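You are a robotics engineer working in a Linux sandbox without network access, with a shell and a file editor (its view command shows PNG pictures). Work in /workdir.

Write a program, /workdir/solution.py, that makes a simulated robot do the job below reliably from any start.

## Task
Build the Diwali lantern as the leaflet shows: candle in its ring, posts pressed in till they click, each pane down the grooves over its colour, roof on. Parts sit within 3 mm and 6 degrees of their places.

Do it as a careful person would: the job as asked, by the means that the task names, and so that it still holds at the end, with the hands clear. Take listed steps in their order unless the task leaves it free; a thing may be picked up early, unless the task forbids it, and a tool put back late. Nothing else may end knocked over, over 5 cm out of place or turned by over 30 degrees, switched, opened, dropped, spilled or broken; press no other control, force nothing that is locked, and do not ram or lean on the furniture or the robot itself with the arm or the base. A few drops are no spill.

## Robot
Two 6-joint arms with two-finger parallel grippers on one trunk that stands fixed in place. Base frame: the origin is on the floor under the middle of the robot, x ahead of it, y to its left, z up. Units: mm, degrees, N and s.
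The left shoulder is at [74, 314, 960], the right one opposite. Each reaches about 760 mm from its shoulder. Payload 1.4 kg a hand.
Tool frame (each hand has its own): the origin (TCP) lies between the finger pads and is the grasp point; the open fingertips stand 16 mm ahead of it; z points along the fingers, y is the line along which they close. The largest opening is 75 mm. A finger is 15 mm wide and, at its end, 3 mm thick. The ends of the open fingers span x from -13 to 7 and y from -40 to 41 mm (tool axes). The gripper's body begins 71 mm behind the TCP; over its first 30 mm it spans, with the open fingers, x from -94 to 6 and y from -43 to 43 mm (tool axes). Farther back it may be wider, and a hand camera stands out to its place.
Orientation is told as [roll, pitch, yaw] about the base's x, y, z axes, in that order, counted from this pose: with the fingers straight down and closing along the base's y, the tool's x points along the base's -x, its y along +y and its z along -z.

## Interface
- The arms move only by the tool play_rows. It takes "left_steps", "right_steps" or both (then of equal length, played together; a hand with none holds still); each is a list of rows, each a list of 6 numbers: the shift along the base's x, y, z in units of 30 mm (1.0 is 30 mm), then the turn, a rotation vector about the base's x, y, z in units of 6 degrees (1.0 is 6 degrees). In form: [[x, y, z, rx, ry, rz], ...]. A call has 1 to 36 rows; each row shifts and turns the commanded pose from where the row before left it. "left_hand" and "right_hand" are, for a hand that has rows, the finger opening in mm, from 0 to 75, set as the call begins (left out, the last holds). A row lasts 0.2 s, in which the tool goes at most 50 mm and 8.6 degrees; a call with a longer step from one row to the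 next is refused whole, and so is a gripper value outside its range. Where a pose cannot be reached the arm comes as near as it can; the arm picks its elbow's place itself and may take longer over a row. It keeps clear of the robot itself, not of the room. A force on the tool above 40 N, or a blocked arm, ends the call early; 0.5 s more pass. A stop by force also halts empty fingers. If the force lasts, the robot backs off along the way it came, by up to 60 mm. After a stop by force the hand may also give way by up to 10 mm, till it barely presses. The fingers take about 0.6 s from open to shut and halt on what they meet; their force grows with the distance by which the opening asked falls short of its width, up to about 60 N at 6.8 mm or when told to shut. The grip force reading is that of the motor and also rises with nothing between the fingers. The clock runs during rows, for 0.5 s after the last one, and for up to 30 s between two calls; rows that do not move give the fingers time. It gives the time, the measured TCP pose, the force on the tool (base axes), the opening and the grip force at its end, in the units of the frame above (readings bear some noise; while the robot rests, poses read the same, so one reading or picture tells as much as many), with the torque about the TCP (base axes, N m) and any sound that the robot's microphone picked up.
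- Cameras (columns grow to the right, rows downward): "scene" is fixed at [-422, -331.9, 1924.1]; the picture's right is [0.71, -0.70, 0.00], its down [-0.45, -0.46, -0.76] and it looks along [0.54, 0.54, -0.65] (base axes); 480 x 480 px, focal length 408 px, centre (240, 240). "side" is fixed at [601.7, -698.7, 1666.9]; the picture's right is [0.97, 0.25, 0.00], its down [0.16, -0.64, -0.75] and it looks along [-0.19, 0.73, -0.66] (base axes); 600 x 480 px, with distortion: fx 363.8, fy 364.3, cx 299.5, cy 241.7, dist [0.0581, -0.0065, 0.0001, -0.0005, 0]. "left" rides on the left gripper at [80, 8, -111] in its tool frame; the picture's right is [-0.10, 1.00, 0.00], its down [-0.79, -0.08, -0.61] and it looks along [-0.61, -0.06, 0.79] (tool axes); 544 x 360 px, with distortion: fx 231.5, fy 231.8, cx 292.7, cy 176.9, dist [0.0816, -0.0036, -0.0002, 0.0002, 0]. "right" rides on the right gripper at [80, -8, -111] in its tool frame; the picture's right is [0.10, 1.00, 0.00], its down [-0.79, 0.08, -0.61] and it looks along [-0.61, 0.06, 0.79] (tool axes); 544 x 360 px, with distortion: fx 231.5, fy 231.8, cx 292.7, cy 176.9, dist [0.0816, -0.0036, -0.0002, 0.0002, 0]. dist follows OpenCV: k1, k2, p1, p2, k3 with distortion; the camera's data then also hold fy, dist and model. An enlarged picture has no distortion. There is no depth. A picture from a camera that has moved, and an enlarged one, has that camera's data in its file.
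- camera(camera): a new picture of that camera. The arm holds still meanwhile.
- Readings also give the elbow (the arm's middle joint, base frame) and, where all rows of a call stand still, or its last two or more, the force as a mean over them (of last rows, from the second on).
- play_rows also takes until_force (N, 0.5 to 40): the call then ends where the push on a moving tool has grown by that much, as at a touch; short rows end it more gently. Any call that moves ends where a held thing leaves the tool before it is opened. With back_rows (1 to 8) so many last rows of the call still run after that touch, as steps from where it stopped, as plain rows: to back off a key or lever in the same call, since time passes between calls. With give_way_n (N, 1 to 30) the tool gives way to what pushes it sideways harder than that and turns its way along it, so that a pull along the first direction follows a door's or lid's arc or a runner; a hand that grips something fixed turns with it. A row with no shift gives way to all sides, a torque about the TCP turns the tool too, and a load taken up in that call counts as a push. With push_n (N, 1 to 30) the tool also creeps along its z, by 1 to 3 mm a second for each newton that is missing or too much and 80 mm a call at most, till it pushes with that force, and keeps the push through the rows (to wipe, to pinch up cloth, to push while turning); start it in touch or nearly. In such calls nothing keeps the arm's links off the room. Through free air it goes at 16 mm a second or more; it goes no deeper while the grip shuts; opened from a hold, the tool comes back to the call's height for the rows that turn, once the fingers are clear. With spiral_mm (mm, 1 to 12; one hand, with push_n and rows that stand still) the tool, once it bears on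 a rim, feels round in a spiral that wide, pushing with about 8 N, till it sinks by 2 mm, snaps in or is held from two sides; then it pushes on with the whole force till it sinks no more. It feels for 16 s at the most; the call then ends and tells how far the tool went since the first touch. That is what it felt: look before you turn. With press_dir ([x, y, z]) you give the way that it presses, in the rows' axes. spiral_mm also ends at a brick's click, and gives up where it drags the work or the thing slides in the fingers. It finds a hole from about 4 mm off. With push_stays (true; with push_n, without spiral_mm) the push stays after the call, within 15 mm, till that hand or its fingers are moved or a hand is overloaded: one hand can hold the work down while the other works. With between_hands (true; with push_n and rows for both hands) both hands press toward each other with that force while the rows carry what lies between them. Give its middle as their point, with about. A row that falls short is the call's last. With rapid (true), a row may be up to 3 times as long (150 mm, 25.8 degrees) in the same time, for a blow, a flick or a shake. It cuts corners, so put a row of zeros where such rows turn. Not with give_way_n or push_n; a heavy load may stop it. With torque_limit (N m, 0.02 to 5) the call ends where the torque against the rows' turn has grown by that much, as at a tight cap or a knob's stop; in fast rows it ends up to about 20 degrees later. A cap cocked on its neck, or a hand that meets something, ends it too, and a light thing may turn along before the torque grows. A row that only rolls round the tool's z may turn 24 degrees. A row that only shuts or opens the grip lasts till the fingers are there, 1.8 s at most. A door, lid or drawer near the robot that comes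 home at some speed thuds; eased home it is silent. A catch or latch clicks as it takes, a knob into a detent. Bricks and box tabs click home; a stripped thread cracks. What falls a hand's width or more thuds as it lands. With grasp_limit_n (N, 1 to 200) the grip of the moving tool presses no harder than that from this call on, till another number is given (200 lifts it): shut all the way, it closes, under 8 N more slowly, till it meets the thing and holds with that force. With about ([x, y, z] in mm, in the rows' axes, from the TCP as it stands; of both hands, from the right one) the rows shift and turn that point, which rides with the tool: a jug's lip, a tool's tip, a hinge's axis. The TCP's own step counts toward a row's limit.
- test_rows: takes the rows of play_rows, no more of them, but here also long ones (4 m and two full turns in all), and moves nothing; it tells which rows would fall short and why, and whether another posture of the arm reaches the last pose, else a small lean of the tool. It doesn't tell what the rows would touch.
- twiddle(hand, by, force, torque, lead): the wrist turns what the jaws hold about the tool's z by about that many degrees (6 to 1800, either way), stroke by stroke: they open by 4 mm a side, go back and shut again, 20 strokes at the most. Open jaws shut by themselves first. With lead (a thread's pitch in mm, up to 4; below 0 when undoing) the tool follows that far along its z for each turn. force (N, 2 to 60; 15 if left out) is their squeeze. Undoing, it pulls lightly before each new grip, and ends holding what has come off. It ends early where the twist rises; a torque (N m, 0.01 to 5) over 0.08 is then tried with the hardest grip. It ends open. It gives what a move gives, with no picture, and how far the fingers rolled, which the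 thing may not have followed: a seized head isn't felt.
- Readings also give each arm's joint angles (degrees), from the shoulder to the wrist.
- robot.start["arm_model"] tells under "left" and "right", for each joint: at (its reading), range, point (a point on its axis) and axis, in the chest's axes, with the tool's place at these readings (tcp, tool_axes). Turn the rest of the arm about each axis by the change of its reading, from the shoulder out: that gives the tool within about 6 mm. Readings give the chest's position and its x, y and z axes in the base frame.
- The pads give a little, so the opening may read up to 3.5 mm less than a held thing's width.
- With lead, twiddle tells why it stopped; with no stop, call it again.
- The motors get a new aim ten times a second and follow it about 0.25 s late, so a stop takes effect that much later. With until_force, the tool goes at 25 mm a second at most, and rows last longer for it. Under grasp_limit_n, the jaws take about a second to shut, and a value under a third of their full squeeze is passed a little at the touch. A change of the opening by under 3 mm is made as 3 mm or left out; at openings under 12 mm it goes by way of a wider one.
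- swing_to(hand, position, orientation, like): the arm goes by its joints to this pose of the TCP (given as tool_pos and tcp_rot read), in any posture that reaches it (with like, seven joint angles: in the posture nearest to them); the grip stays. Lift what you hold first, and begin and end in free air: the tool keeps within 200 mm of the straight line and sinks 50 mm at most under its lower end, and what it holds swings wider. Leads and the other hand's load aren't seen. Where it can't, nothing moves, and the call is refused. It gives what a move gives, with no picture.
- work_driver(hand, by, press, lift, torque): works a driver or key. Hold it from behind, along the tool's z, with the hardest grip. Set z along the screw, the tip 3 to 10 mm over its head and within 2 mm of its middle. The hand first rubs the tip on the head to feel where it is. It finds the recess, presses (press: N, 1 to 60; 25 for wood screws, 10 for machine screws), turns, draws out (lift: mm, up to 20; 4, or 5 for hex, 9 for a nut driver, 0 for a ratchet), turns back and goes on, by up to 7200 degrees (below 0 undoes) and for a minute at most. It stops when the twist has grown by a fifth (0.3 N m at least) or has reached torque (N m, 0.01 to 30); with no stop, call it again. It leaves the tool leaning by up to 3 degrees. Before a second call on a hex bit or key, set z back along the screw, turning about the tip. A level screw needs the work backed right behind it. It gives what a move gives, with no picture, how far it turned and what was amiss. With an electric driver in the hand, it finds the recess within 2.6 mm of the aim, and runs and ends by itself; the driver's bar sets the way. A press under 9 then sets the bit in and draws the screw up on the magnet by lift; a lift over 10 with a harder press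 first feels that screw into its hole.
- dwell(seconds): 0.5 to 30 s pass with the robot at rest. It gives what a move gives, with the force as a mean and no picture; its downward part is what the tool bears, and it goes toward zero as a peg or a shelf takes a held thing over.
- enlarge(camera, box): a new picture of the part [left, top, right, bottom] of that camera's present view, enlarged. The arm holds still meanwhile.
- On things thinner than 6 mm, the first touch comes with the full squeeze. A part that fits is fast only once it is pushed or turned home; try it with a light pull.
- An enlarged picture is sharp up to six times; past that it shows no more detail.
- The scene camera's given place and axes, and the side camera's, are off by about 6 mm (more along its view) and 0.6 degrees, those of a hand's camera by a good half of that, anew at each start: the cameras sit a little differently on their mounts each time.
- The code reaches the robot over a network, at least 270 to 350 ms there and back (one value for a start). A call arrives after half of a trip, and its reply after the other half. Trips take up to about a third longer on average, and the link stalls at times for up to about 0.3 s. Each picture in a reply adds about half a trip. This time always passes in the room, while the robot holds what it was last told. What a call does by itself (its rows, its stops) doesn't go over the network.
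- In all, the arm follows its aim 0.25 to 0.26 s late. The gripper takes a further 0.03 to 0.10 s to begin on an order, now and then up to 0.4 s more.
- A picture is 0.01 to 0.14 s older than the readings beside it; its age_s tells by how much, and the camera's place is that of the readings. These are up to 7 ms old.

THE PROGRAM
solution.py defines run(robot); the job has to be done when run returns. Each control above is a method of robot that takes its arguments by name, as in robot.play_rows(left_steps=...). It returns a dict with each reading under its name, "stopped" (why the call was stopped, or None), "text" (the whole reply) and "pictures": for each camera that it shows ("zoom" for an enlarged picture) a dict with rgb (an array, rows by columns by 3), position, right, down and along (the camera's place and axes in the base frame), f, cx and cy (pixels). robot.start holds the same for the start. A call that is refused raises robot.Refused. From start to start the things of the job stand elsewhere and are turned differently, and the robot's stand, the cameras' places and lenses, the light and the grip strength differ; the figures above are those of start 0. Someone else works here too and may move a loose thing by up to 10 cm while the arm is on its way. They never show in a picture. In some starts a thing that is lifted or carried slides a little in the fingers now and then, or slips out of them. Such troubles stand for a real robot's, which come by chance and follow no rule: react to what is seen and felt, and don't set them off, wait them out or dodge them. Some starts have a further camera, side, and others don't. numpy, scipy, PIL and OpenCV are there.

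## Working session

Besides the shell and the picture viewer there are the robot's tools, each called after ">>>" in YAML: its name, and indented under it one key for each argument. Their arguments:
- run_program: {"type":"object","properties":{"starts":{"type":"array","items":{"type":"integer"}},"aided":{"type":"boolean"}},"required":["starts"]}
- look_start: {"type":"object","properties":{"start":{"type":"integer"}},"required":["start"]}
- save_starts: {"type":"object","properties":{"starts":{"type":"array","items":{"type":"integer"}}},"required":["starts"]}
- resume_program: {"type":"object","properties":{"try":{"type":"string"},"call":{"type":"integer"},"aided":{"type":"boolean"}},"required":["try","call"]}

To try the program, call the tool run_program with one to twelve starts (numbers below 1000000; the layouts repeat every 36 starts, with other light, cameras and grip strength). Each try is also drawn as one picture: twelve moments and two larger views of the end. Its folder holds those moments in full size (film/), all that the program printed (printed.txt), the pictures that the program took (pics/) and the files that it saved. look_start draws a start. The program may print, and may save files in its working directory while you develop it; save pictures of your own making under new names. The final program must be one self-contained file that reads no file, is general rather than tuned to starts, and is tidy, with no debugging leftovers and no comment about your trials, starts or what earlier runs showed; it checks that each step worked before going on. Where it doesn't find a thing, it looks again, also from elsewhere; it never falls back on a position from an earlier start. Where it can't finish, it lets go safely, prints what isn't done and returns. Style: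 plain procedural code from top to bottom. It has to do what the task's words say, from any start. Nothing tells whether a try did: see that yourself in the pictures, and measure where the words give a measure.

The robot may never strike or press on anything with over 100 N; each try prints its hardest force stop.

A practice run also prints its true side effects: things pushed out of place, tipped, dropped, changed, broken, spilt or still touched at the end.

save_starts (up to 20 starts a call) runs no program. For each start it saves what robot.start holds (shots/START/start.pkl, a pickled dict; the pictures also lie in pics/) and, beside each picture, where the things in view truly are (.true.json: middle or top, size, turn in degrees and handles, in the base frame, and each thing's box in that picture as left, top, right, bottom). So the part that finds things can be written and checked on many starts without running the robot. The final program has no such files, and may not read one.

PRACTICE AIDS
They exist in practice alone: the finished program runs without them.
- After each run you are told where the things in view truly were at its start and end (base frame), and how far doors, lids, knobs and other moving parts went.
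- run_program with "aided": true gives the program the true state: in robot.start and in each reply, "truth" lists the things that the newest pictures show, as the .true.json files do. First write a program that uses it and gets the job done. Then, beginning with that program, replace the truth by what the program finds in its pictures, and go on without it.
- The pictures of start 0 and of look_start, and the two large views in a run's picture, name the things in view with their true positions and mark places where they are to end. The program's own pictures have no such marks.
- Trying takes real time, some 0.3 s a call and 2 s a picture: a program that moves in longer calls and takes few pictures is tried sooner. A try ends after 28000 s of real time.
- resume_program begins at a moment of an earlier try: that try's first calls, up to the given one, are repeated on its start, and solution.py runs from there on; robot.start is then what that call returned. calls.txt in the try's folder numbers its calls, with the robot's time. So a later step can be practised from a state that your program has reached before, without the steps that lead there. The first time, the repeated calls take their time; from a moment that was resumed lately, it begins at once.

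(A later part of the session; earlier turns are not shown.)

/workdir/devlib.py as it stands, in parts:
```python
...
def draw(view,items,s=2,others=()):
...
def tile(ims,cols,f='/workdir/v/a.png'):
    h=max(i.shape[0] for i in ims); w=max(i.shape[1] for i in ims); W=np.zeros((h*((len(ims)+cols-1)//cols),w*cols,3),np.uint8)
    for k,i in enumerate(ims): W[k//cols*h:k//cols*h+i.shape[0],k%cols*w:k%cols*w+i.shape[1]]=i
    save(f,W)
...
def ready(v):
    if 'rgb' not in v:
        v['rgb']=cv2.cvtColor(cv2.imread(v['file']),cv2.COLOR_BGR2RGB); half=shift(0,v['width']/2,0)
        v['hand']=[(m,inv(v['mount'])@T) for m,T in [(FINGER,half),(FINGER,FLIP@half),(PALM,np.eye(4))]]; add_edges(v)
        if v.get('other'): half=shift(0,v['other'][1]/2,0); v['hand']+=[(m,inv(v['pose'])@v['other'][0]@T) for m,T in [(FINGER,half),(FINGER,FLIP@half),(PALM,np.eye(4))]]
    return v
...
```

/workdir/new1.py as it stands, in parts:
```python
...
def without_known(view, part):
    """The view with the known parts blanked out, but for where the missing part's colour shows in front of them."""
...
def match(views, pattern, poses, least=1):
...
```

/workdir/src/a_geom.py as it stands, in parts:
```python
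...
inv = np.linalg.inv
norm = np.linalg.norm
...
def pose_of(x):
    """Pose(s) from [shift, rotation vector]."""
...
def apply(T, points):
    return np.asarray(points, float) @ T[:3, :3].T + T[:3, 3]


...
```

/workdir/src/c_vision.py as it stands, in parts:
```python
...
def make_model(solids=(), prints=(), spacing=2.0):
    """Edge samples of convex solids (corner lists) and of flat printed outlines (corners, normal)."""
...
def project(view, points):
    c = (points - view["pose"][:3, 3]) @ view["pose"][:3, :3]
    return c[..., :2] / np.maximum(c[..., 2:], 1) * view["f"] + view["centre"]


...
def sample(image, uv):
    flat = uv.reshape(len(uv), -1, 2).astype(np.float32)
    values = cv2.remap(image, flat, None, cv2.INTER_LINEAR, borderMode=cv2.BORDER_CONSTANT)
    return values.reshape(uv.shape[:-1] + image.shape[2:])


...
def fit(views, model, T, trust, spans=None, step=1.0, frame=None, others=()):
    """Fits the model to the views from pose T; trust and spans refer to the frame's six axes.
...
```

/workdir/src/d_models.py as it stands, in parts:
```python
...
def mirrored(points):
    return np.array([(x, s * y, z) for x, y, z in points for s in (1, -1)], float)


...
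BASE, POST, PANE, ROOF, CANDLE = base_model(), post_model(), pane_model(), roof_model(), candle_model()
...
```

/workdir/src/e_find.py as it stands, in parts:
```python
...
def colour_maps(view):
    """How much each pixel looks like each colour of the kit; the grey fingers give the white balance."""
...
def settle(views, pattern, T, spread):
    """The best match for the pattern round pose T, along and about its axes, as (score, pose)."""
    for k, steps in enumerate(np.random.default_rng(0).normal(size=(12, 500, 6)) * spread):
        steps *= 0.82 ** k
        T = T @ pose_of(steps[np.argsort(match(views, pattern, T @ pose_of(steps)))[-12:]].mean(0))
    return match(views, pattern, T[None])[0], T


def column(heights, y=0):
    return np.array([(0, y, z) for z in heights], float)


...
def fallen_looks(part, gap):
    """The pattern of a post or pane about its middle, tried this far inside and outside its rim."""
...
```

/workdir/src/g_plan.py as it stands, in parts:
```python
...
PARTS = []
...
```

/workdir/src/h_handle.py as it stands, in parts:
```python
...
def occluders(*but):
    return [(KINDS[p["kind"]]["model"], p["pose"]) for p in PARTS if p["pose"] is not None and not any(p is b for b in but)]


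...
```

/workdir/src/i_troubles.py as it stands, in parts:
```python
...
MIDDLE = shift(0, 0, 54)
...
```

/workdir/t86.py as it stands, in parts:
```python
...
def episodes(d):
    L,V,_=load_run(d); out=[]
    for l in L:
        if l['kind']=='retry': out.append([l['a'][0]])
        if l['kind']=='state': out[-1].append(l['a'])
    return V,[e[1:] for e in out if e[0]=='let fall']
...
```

View /workdir/v/a.png

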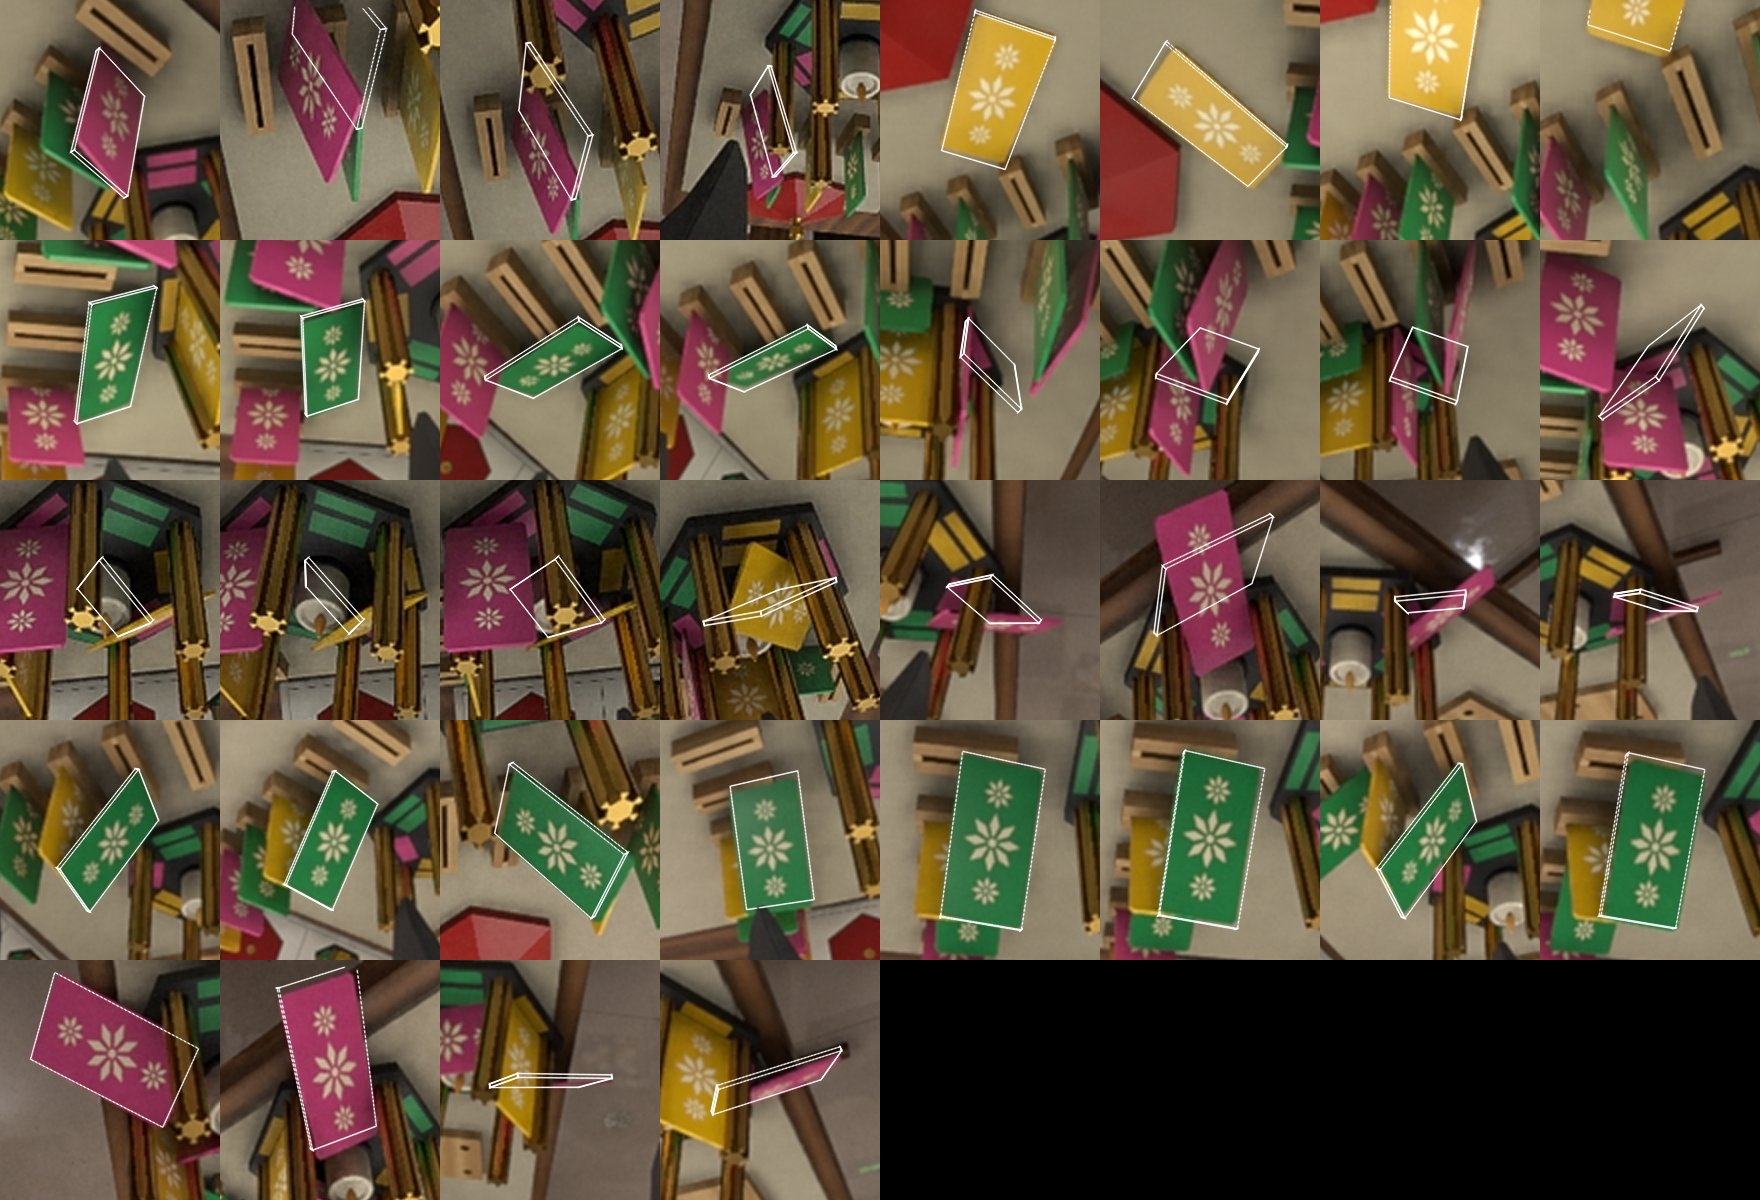

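```bash
cd /workdir && cat >> new1.py <<'E'

def fallen_places1(views, part, board):
    pattern, found, least = fallen_looks(part, 5), [], min(len(views), 2)
    spots = np.mgrid[170:720:7, -640:640:7, board - 10:board + 130:7].reshape(3, -1).T
    spots = spots[match(views, [(pattern[0][0], True, column([0]))], pose_of(np.c_[spots, 0 * spots]), least) > 0.6]
    if not len(spots):
        return []
    spins = Rotation.random(150000, random_state=0).as_rotvec(degrees=True)
    poses = pose_of(np.c_[np.random.default_rng(0).choice(spots, len(spins)), spins])
    rays = views[0]["pose"][:3, 3] - poses[:, :3, 3]
    facing = (rays * poses[:, :3, 0]).sum(1) / norm(rays, axis=1)
    lowest = poses[:, 2, 3] - abs(poses[:, 2, 1:3]) @ (28 if part['kind']=='pane' else 10, 54)
    poses = poses[(facing > 0.3) & (lowest > board - 25)]
    scores = match(views, pattern, poses, least)
    for k in np.argsort(-scores)[:40:8] if 0 else range(5):
        T = poses[scores.argmax()]
        scores[(norm(poses[:, :3, 3] - T[:3, 3], axis=1) < 40) & (poses[:,:3,0]@T[:3,0]>.85)] = 0
        for gap, spread in ((5, [14, 6, 9, 8, 12, 15]), (2, [8, 3, 4, 4, 6, 8])):
            T = settle(views, fallen_looks(part, gap), T, spread)[1]
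        sc=match(views, fallen_looks(part, 3), T[None], least)[0]
        if sc>.15:
            P,share,_=fit(views,PANE,T@inv(MIDDLE),[15,5,5,8,8,10],None,2.5,T,occluders(part))
            found.append((sc*share,P,sc,share,views[0]))
    return found
E
cat > t87.py <<'E'
exec(open('t86.py').read().split('ims=[]')[0]); exec(open('new1.py').read())
ims=[]
for d in ('runs/036_start3','runs/036_start8'):
    V,E=episodes(d)
    for e in E:
        parts,part,_=e[0]; PARTS[:]=parts
        ids=e[0][2]+(e[2][2][::2] if len(e)>2 else []); vs=[]
        for i,pose,w in ids:
            v=dict(ready(V[i]),pose=pose,white=w); vs.append(without_known(v,part))
        t0=time.time(); R=sorted([r for v in vs for r in fallen_places1([v],part,parts[0]['pose'][2,3]-14)],key=lambda r:-r[0]); print(d,part['colour'],[int(v['id']) for v in vs],'%.1fs'%(time.time()-t0))
        row=[]
        for s,T,sc,sh,v in R[:4]:
            print('   %.2f %.2f %.2f'%(s,sc,sh),v['id'],apply(T,(0,0,54)),T[:3,2]*100,T[:3,0]*100)
            c=np.clip(project(v,apply(T,(0,0,54))),(60,60),(484,300)).astype(int)*2
            row.append(draw(v,[(make_model([mirrored([(x,28,z) for x in(-1.7,1.7) for z in(0,107)])],spacing=1),T,(255,255,255))],2)[c[1]-120:c[1]+120,c[0]-110:c[0]+110])
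        ims.append(np.hstack(row))
tile(ims,2)
E
python t87.py
```

```text
runs/036_start3 pink [107, 108, 109, 110, 124, 126, 128] 3.5s
   0.25 0.57 0.43 110 [288. -58. 791.] [27. -0. 96.] [-95.  17.  27.]
   0.24 0.64 0.37 124 [272. -39. 858.] [21. -3. 98.] [-97.  11.  21.]
   0.23 0.65 0.36 124 [283. -89. 790.] [20.  3. 98.] [-91.  39.  18.]
   0.22 0.55 0.40 126 [284. -89. 780.] [-25.  18. -95.] [-90.  31.  30.]
runs/036_start3 yellow [186, 187, 188, 189] 2.2s
   0.51 0.83 0.61 187 [ 336. -176.  750.] [-64. -77.   1.] [  1.  -0. 100.]
   0.31 0.82 0.38 186 [ 349. -160.  744.] [ 61.  74. -28.] [17. 22. 96.]
   0.23 0.59 0.39 187 [ 330. -184.  752.] [63. 77. -8.] [  5.   6. 100.]
   0.18 0.62 0.30 187 [ 324. -210.  809.] [64. 77.  1.] [ 55. -47.  69.]
runs/036_start3 green [230, 231, 232, 233, 251, 253, 255] 3.9s
   0.33 0.71 0.46 232 [402. -29. 757.] [ 92.  14. -36.] [28. 41. 87.]
   0.21 0.66 0.32 232 [416. -27. 733.] [-96. -16.  24.] [25. -3. 97.]
   0.19 0.50 0.39 233 [361. -52. 827.] [-54.   6.  84.] [  -4. -100.    4.]
   0.17 0.49 0.34 233 [416. -23. 753.] [84.  2. 54.] [-31. -80.  51.]
runs/036_start3 pink [320, 321, 322, 323] 2.2s
   0.26 0.62 0.42 323 [279. -66. 818.] [-14.   6. -99.] [-96.  24.  15.]
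   0.26 0.81 0.32 322 [331. -36. 826.] [ -0. -84.  54.] [-93.  21.  31.]
   0.24 0.58 0.41 323 [331. -13. 823.] [-20.  -4. -98.] [-98.  -1.  20.]
   0.15 0.40 0.36 323 [275. -70. 849.] [  -0.    9. -100.] [-96. -29.  -2.]
runs/036_start3 yellow [374, 375, 376, 377, 395, 397, 399] 4.3s
   0.21 0.48 0.43 377 [589. 181. 768.] [ 59.  75. -30.] [-71.  66.  24.]
   0.19 0.54 0.35 397 [397. -65. 861.] [ -8. -76.  65.] [-98.  16.   7.]
   0.16 0.38 0.41 395 [463.  58. 794.] [-23. -56. -80.] [-97.   8.  22.]
   0.15 0.49 0.31 397 [408. -43. 849.] [-65. -65.  38.] [ 74. -66.  13.]
runs/036_start8 pink [96, 97, 98, 99, 112, 114, 116] 3.4s
   0.30 0.59 0.52 114 [344.  48. 779.] [-80.   5. -60.] [-40.  71.  58.]
   0.28 0.80 0.35 116 [329.  41. 783.] [-90.  36.  25.] [39. 44. 81.]
   0.22 0.49 0.46 97 [332.  47. 764.] [ 19.  70. -69.] [ 7. 69. 72.]
   0.22 0.71 0.31 114 [326.  82. 806.] [-63. -22. -74.] [-77.  30.  56.]
runs/036_start8 green [139, 140, 141, 142, 159, 161, 163] 4.3s
   0.29 0.75 0.39 139 [ 471. -121.  804.] [84. 33. 43.] [ 20. -92.  33.]
   0.28 0.58 0.48 140 [ 490. -105.  771.] [-91. -31. -28.] [  2. -70.  71.]
   0.28 0.71 0.39 139 [ 476. -111.  791.] [-61.   1. -79.] [-79.  -3.  61.]
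   0.27 0.59 0.45 163 [ 501. -168.  747.] [-87.  46.  19.] [30. 17. 94.]
runs/036_start8 green [233, 234, 235, 236] 2.3s
   0.64 0.90 0.72 234 [ 464. -133.  813.] [-54.   6. -84.] [-84.  10.  54.]
   0.64 0.96 0.66 236 [ 467. -127.  816.] [-54.   7. -84.] [-83.  10.  55.]
   0.49 0.78 0.62 235 [ 463. -133.  816.] [-51.   6. -86.] [-85.  11.  52.]
   0.37 0.80 0.46 236 [ 477. -123.  809.] [-81. -11. -57.] [-32. -74.  60.]
runs/036_start8 pink [257, 258, 259, 260, 278, 280, 282] 3.9s
   0.32 0.84 0.38 282 [338.  39. 763.] [-87.  41.  28.] [37. 18. 91.]
   0.30 0.85 0.36 278 [334.  48. 773.] [-65. -10. -76.] [-57.  72.  40.]
   0.21 0.72 0.30 278 [337.  58. 792.] [-73.   5. -68.] [-61.  40.  69.]
   0.18 0.75 0.24 282 [325.  42. 769.] [26.  1. 97.] [-95. -17.  26.]
```

View /workdir/v/a.png

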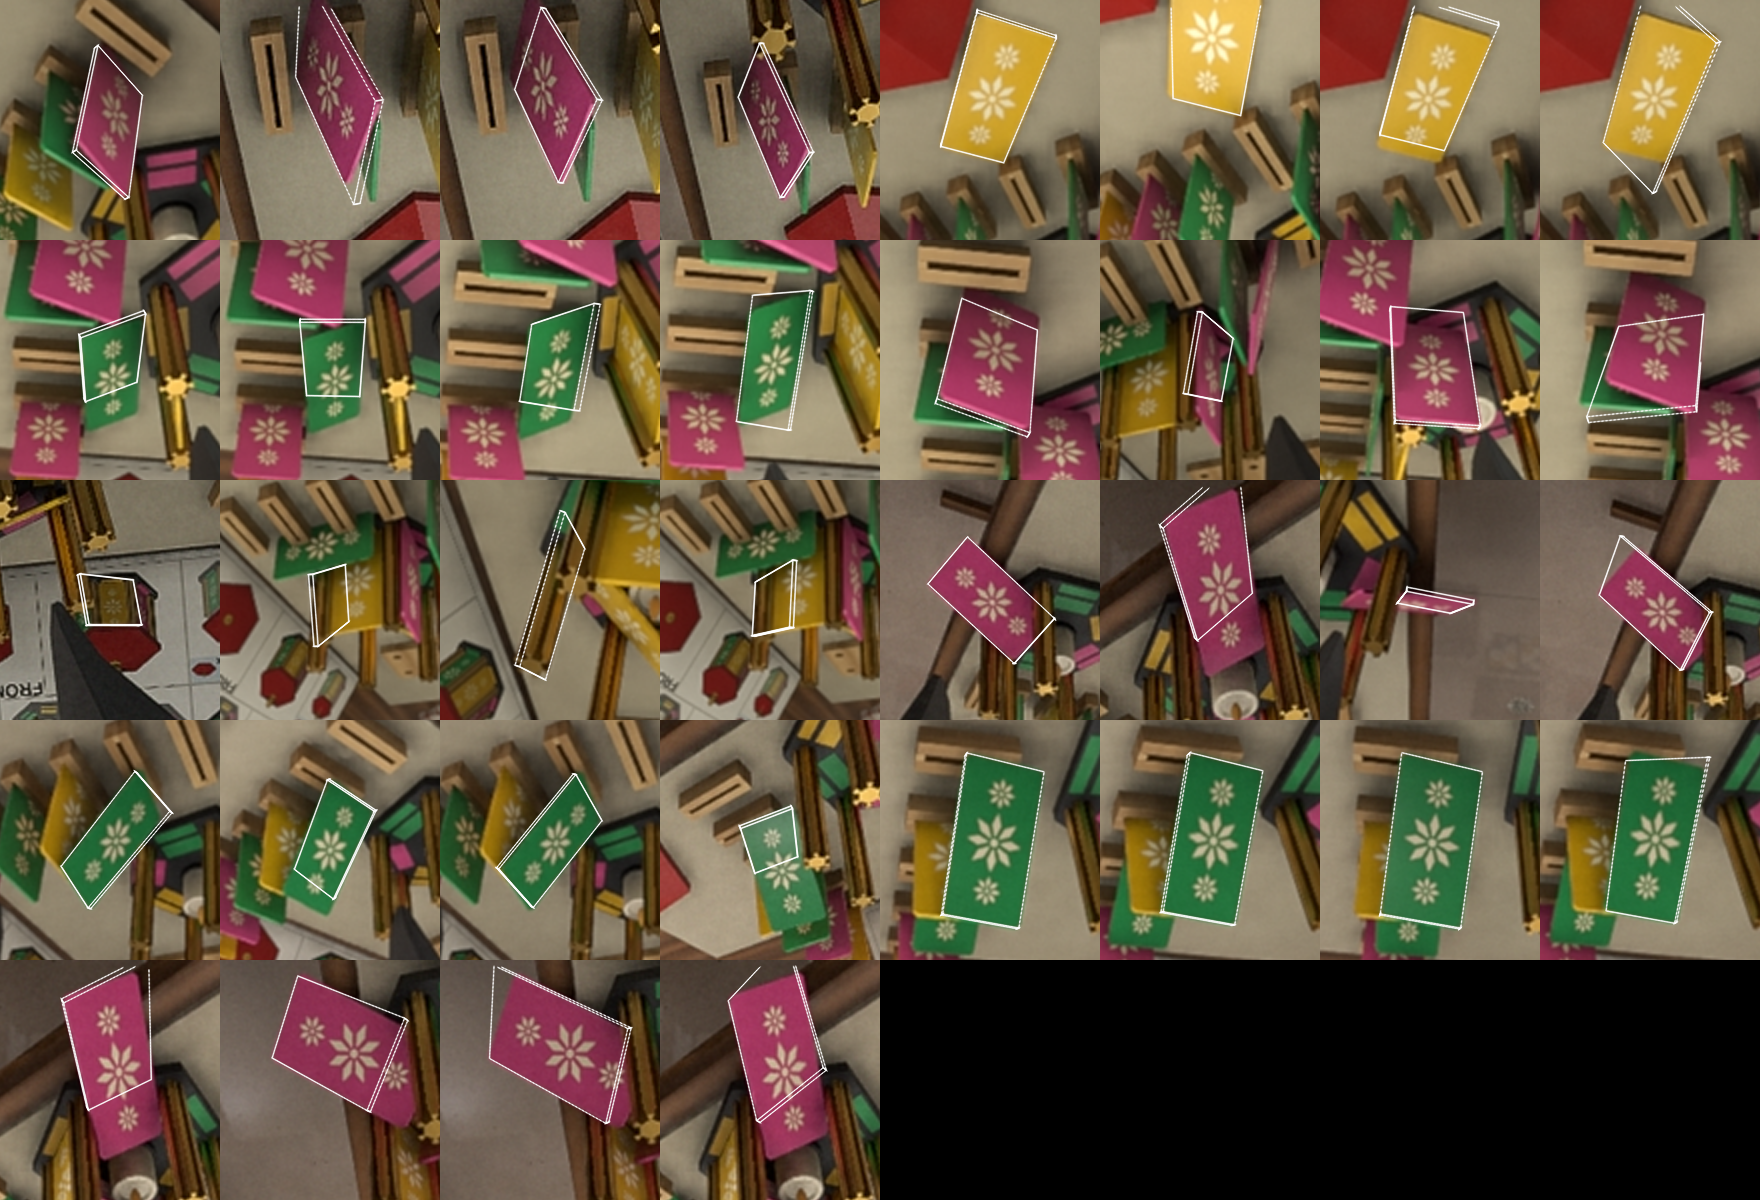

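```bash
cd /workdir && cat > new2.py <<'E'
BOXES = {"post": (15, 15, 116), "pane": (3.4, 56, 107)}
def add_evidence(view, part):
    maps = colour_maps(view); size = 2 * int(view["f"] / 100) + 1
    view["evidence"] = 2 * cv2.morphologyEx(maps[part["colour"] or "brass"], cv2.MORPH_CLOSE, np.ones((size, size))) * maps["open"] - maps["open"]
    return view

def coverage(views, kind, poses):
    """The area of its own colour, less that of other colours, that a post or pane would cover with its middle at these poses."""
    box, total = np.array(BOXES[kind]), 0
    points = np.array([(0, (k * 0.618 + 0.5) % 1 - 0.5, (k + 0.5) / 55 - 0.5) for k in range(55)]) * box
    points = points @ poses[:, :3, :3].transpose(0, 2, 1) + poses[:, None, :3, 3]
    for view in views:
        rays = view["pose"][:3, 3] - poses[:, :3, 3]
        area = abs(np.einsum("ni,nij->nj", rays, poses[:, :3, :3])) @ (box.prod() / box) * (300 / norm(rays, axis=1)) ** 3 / 300
        total += area * sample(view["evidence"], project(view, points)).mean(1)
    return total / box[1] / box[2] / len(views)

def settle(views, kind, T, spread):
    for k, steps in enumerate(np.random.default_rng(0).normal(size=(16, 400, 6)) * spread):
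        steps *= 0.85 ** k
        T = T @ pose_of(steps[np.argsort(coverage(views, kind, T @ pose_of(steps)))[-10:]].mean(0))
    return coverage(views, kind, T[None])[0], T

def fallen_places(views, part, board):
    rng, found = np.random.default_rng(0), []
    spots = np.mgrid[170:720:7, -640:640:7, board - 10:board + 130:7].reshape(3, -1).T
    votes = sum(sample(view["evidence"], project(view, spots.reshape(-1, 20, 3))).ravel() for view in views)
    spots = spots[np.argsort(votes)[-1500:]]
    poses = pose_of(np.c_[rng.choice(spots, 30000), Rotation.random(30000, random_state=0).as_rotvec(degrees=True)])
    scores = coverage(views, part["kind"], poses)
    for _ in range(8):
        T = poses[scores.argmax()]
        scores[norm(poses[:, :3, 3] - T[:3, 3], axis=1) < 20] = -1
        score, T = settle(views, part["kind"], T, [8, 8, 12, 12, 12, 20])
        found.append((score, T @ inv(MIDDLE)))
    return found
E
cat > t88.py <<'E'
exec(open('t86.py').read().split('ims=[]')[0]); exec(open('new1.py').read()); exec(open('new2.py').read())
ims=[]
for d in ('runs/036_start3','runs/036_start8'):
    V,E=episodes(d)
    for e in E:
        parts,part,_=e[0]; PARTS[:]=parts
        ids=e[0][2]+(e[2][2][::2] if len(e)>2 else []); vs=[]
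        for i,pose,w in ids:
            v=dict(ready(V[i]),pose=pose,white=w); vs.append(add_evidence(without_known(v,part),part))
        t0=time.time(); R=sorted(fallen_places(vs,part,parts[0]['pose'][2,3]-14),key=lambda r:-r[0]); print(d,part['colour'],[int(v['id']) for v in vs],'%.1fs'%(time.time()-t0))
        for s,T in R[:3]: print('   %.2f'%s,apply(T,(0,0,54)),T[:3,2]*100,T[:3,0]*100)
        T=R[0][1]; row=[]
        for v in sorted(vs,key=lambda v:-coverage([v],'pane',(T@MIDDLE)[None])[0])[:4]:
            c=np.clip(project(v,apply(T,(0,0,54))),(60,60),(484,300)).astype(int)*2
            row.append(draw(v,[(make_model([mirrored([(x,28,z) for x in(-1.7,1.7) for z in(0,107)])],spacing=1),T,(255,255,255))],2)[c[1]-120:c[1]+120,c[0]-110:c[0]+110])
        ims.append(np.hstack(row))
tile(ims,2)
E
python t88.py
```

```text
runs/036_start3 pink [107, 108, 109, 110, 124, 126, 128] 1.1s
   0.11 [284. -68. 812.] [ 18. -16.  97.] [ 93. -29. -22.]
   0.11 [284. -68. 812.] [ 18. -16.  97.] [ 93. -30. -22.]
   0.10 [283. -68. 810.] [-18.   7. -98.] [-94.  28.  19.]
runs/036_start3 yellow [186, 187, 188, 189] 0.7s
   0.16 [ 337. -174.  758.] [-61. -79.   2.] [  -5.    2. -100.]
   0.16 [ 338. -172.  751.] [64. 77.  1.] [-10.   9. -99.]
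   0.16 [ 336. -176.  758.] [61. 79. -2.] [  -7.    3. -100.]
runs/036_start3 green [230, 231, 232, 233, 251, 253, 255] 1.2s
   0.12 [406. -30. 772.] [99. 16. -0.] [  6. -39. -92.]
   0.12 [406. -30. 772.] [99. 16. -0.] [  6. -39. -92.]
   0.12 [408. -31. 772.] [-99. -16.  -0.] [  6. -40. -92.]
runs/036_start3 pink [320, 321, 322, 323] 0.6s
   0.18 [337. -11. 819.] [-16. -19. -97.] [-93. -29.  21.]
   0.18 [335. -14. 818.] [-20. -15. -97.] [ 96.  15. -22.]
   0.18 [335. -14. 817.] [-20. -15. -97.] [ 96.  16. -22.]
runs/036_start3 yellow [374, 375, 376, 377, 395, 397, 399] 1.1s
   0.11 [405. -25. 848.] [  2.   2. 100.] [   4. -100.    2.]
   0.11 [404. -25. 837.] [11. -3. 99.] [-9. 99.  4.]
   0.10 [392. -25. 861.] [-60.  17.  78.] [-10.  95. -28.]
runs/036_start8 pink [96, 97, 98, 99, 112, 114, 116] 1.1s
   0.11 [350.  34. 776.] [ 83. -35.  42.] [-13.  62.  77.]
   0.11 [350.  34. 777.] [ 83. -35.  43.] [-14.  62.  77.]
   0.10 [350.  34. 778.] [ 81. -32.  49.] [-22.  61.  76.]
runs/036_start8 green [139, 140, 141, 142, 159, 161, 163] 1.1s
   0.18 [ 467. -133.  820.] [55. -6. 83.] [ 83.  -7. -55.]
   0.17 [ 464. -132.  816.] [-54.   9. -84.] [-83.  11.  54.]
   0.17 [ 464. -132.  816.] [-53.   9. -84.] [-83.  11.  54.]
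runs/036_start8 green [233, 234, 235, 236] 0.6s
   0.37 [ 462. -132.  823.] [56. -2. 83.] [ 82. -10. -56.]
   0.37 [ 462. -132.  822.] [57. -2. 82.] [ 81. -12. -57.]
   0.35 [ 464. -133.  821.] [-55.   6. -83.] [-83.   8.  55.]
runs/036_start8 pink [257, 258, 259, 260, 278, 280, 282] 1.1s
   0.15 [349.  36. 776.] [-84.  29. -46.] [ 23. -58. -78.]
   0.15 [351.  34. 779.] [ 82. -35.  45.] [-21.  56.  80.]
   0.15 [347.  34. 778.] [ 74. -38.  55.] [-27.  58.  77.]
```

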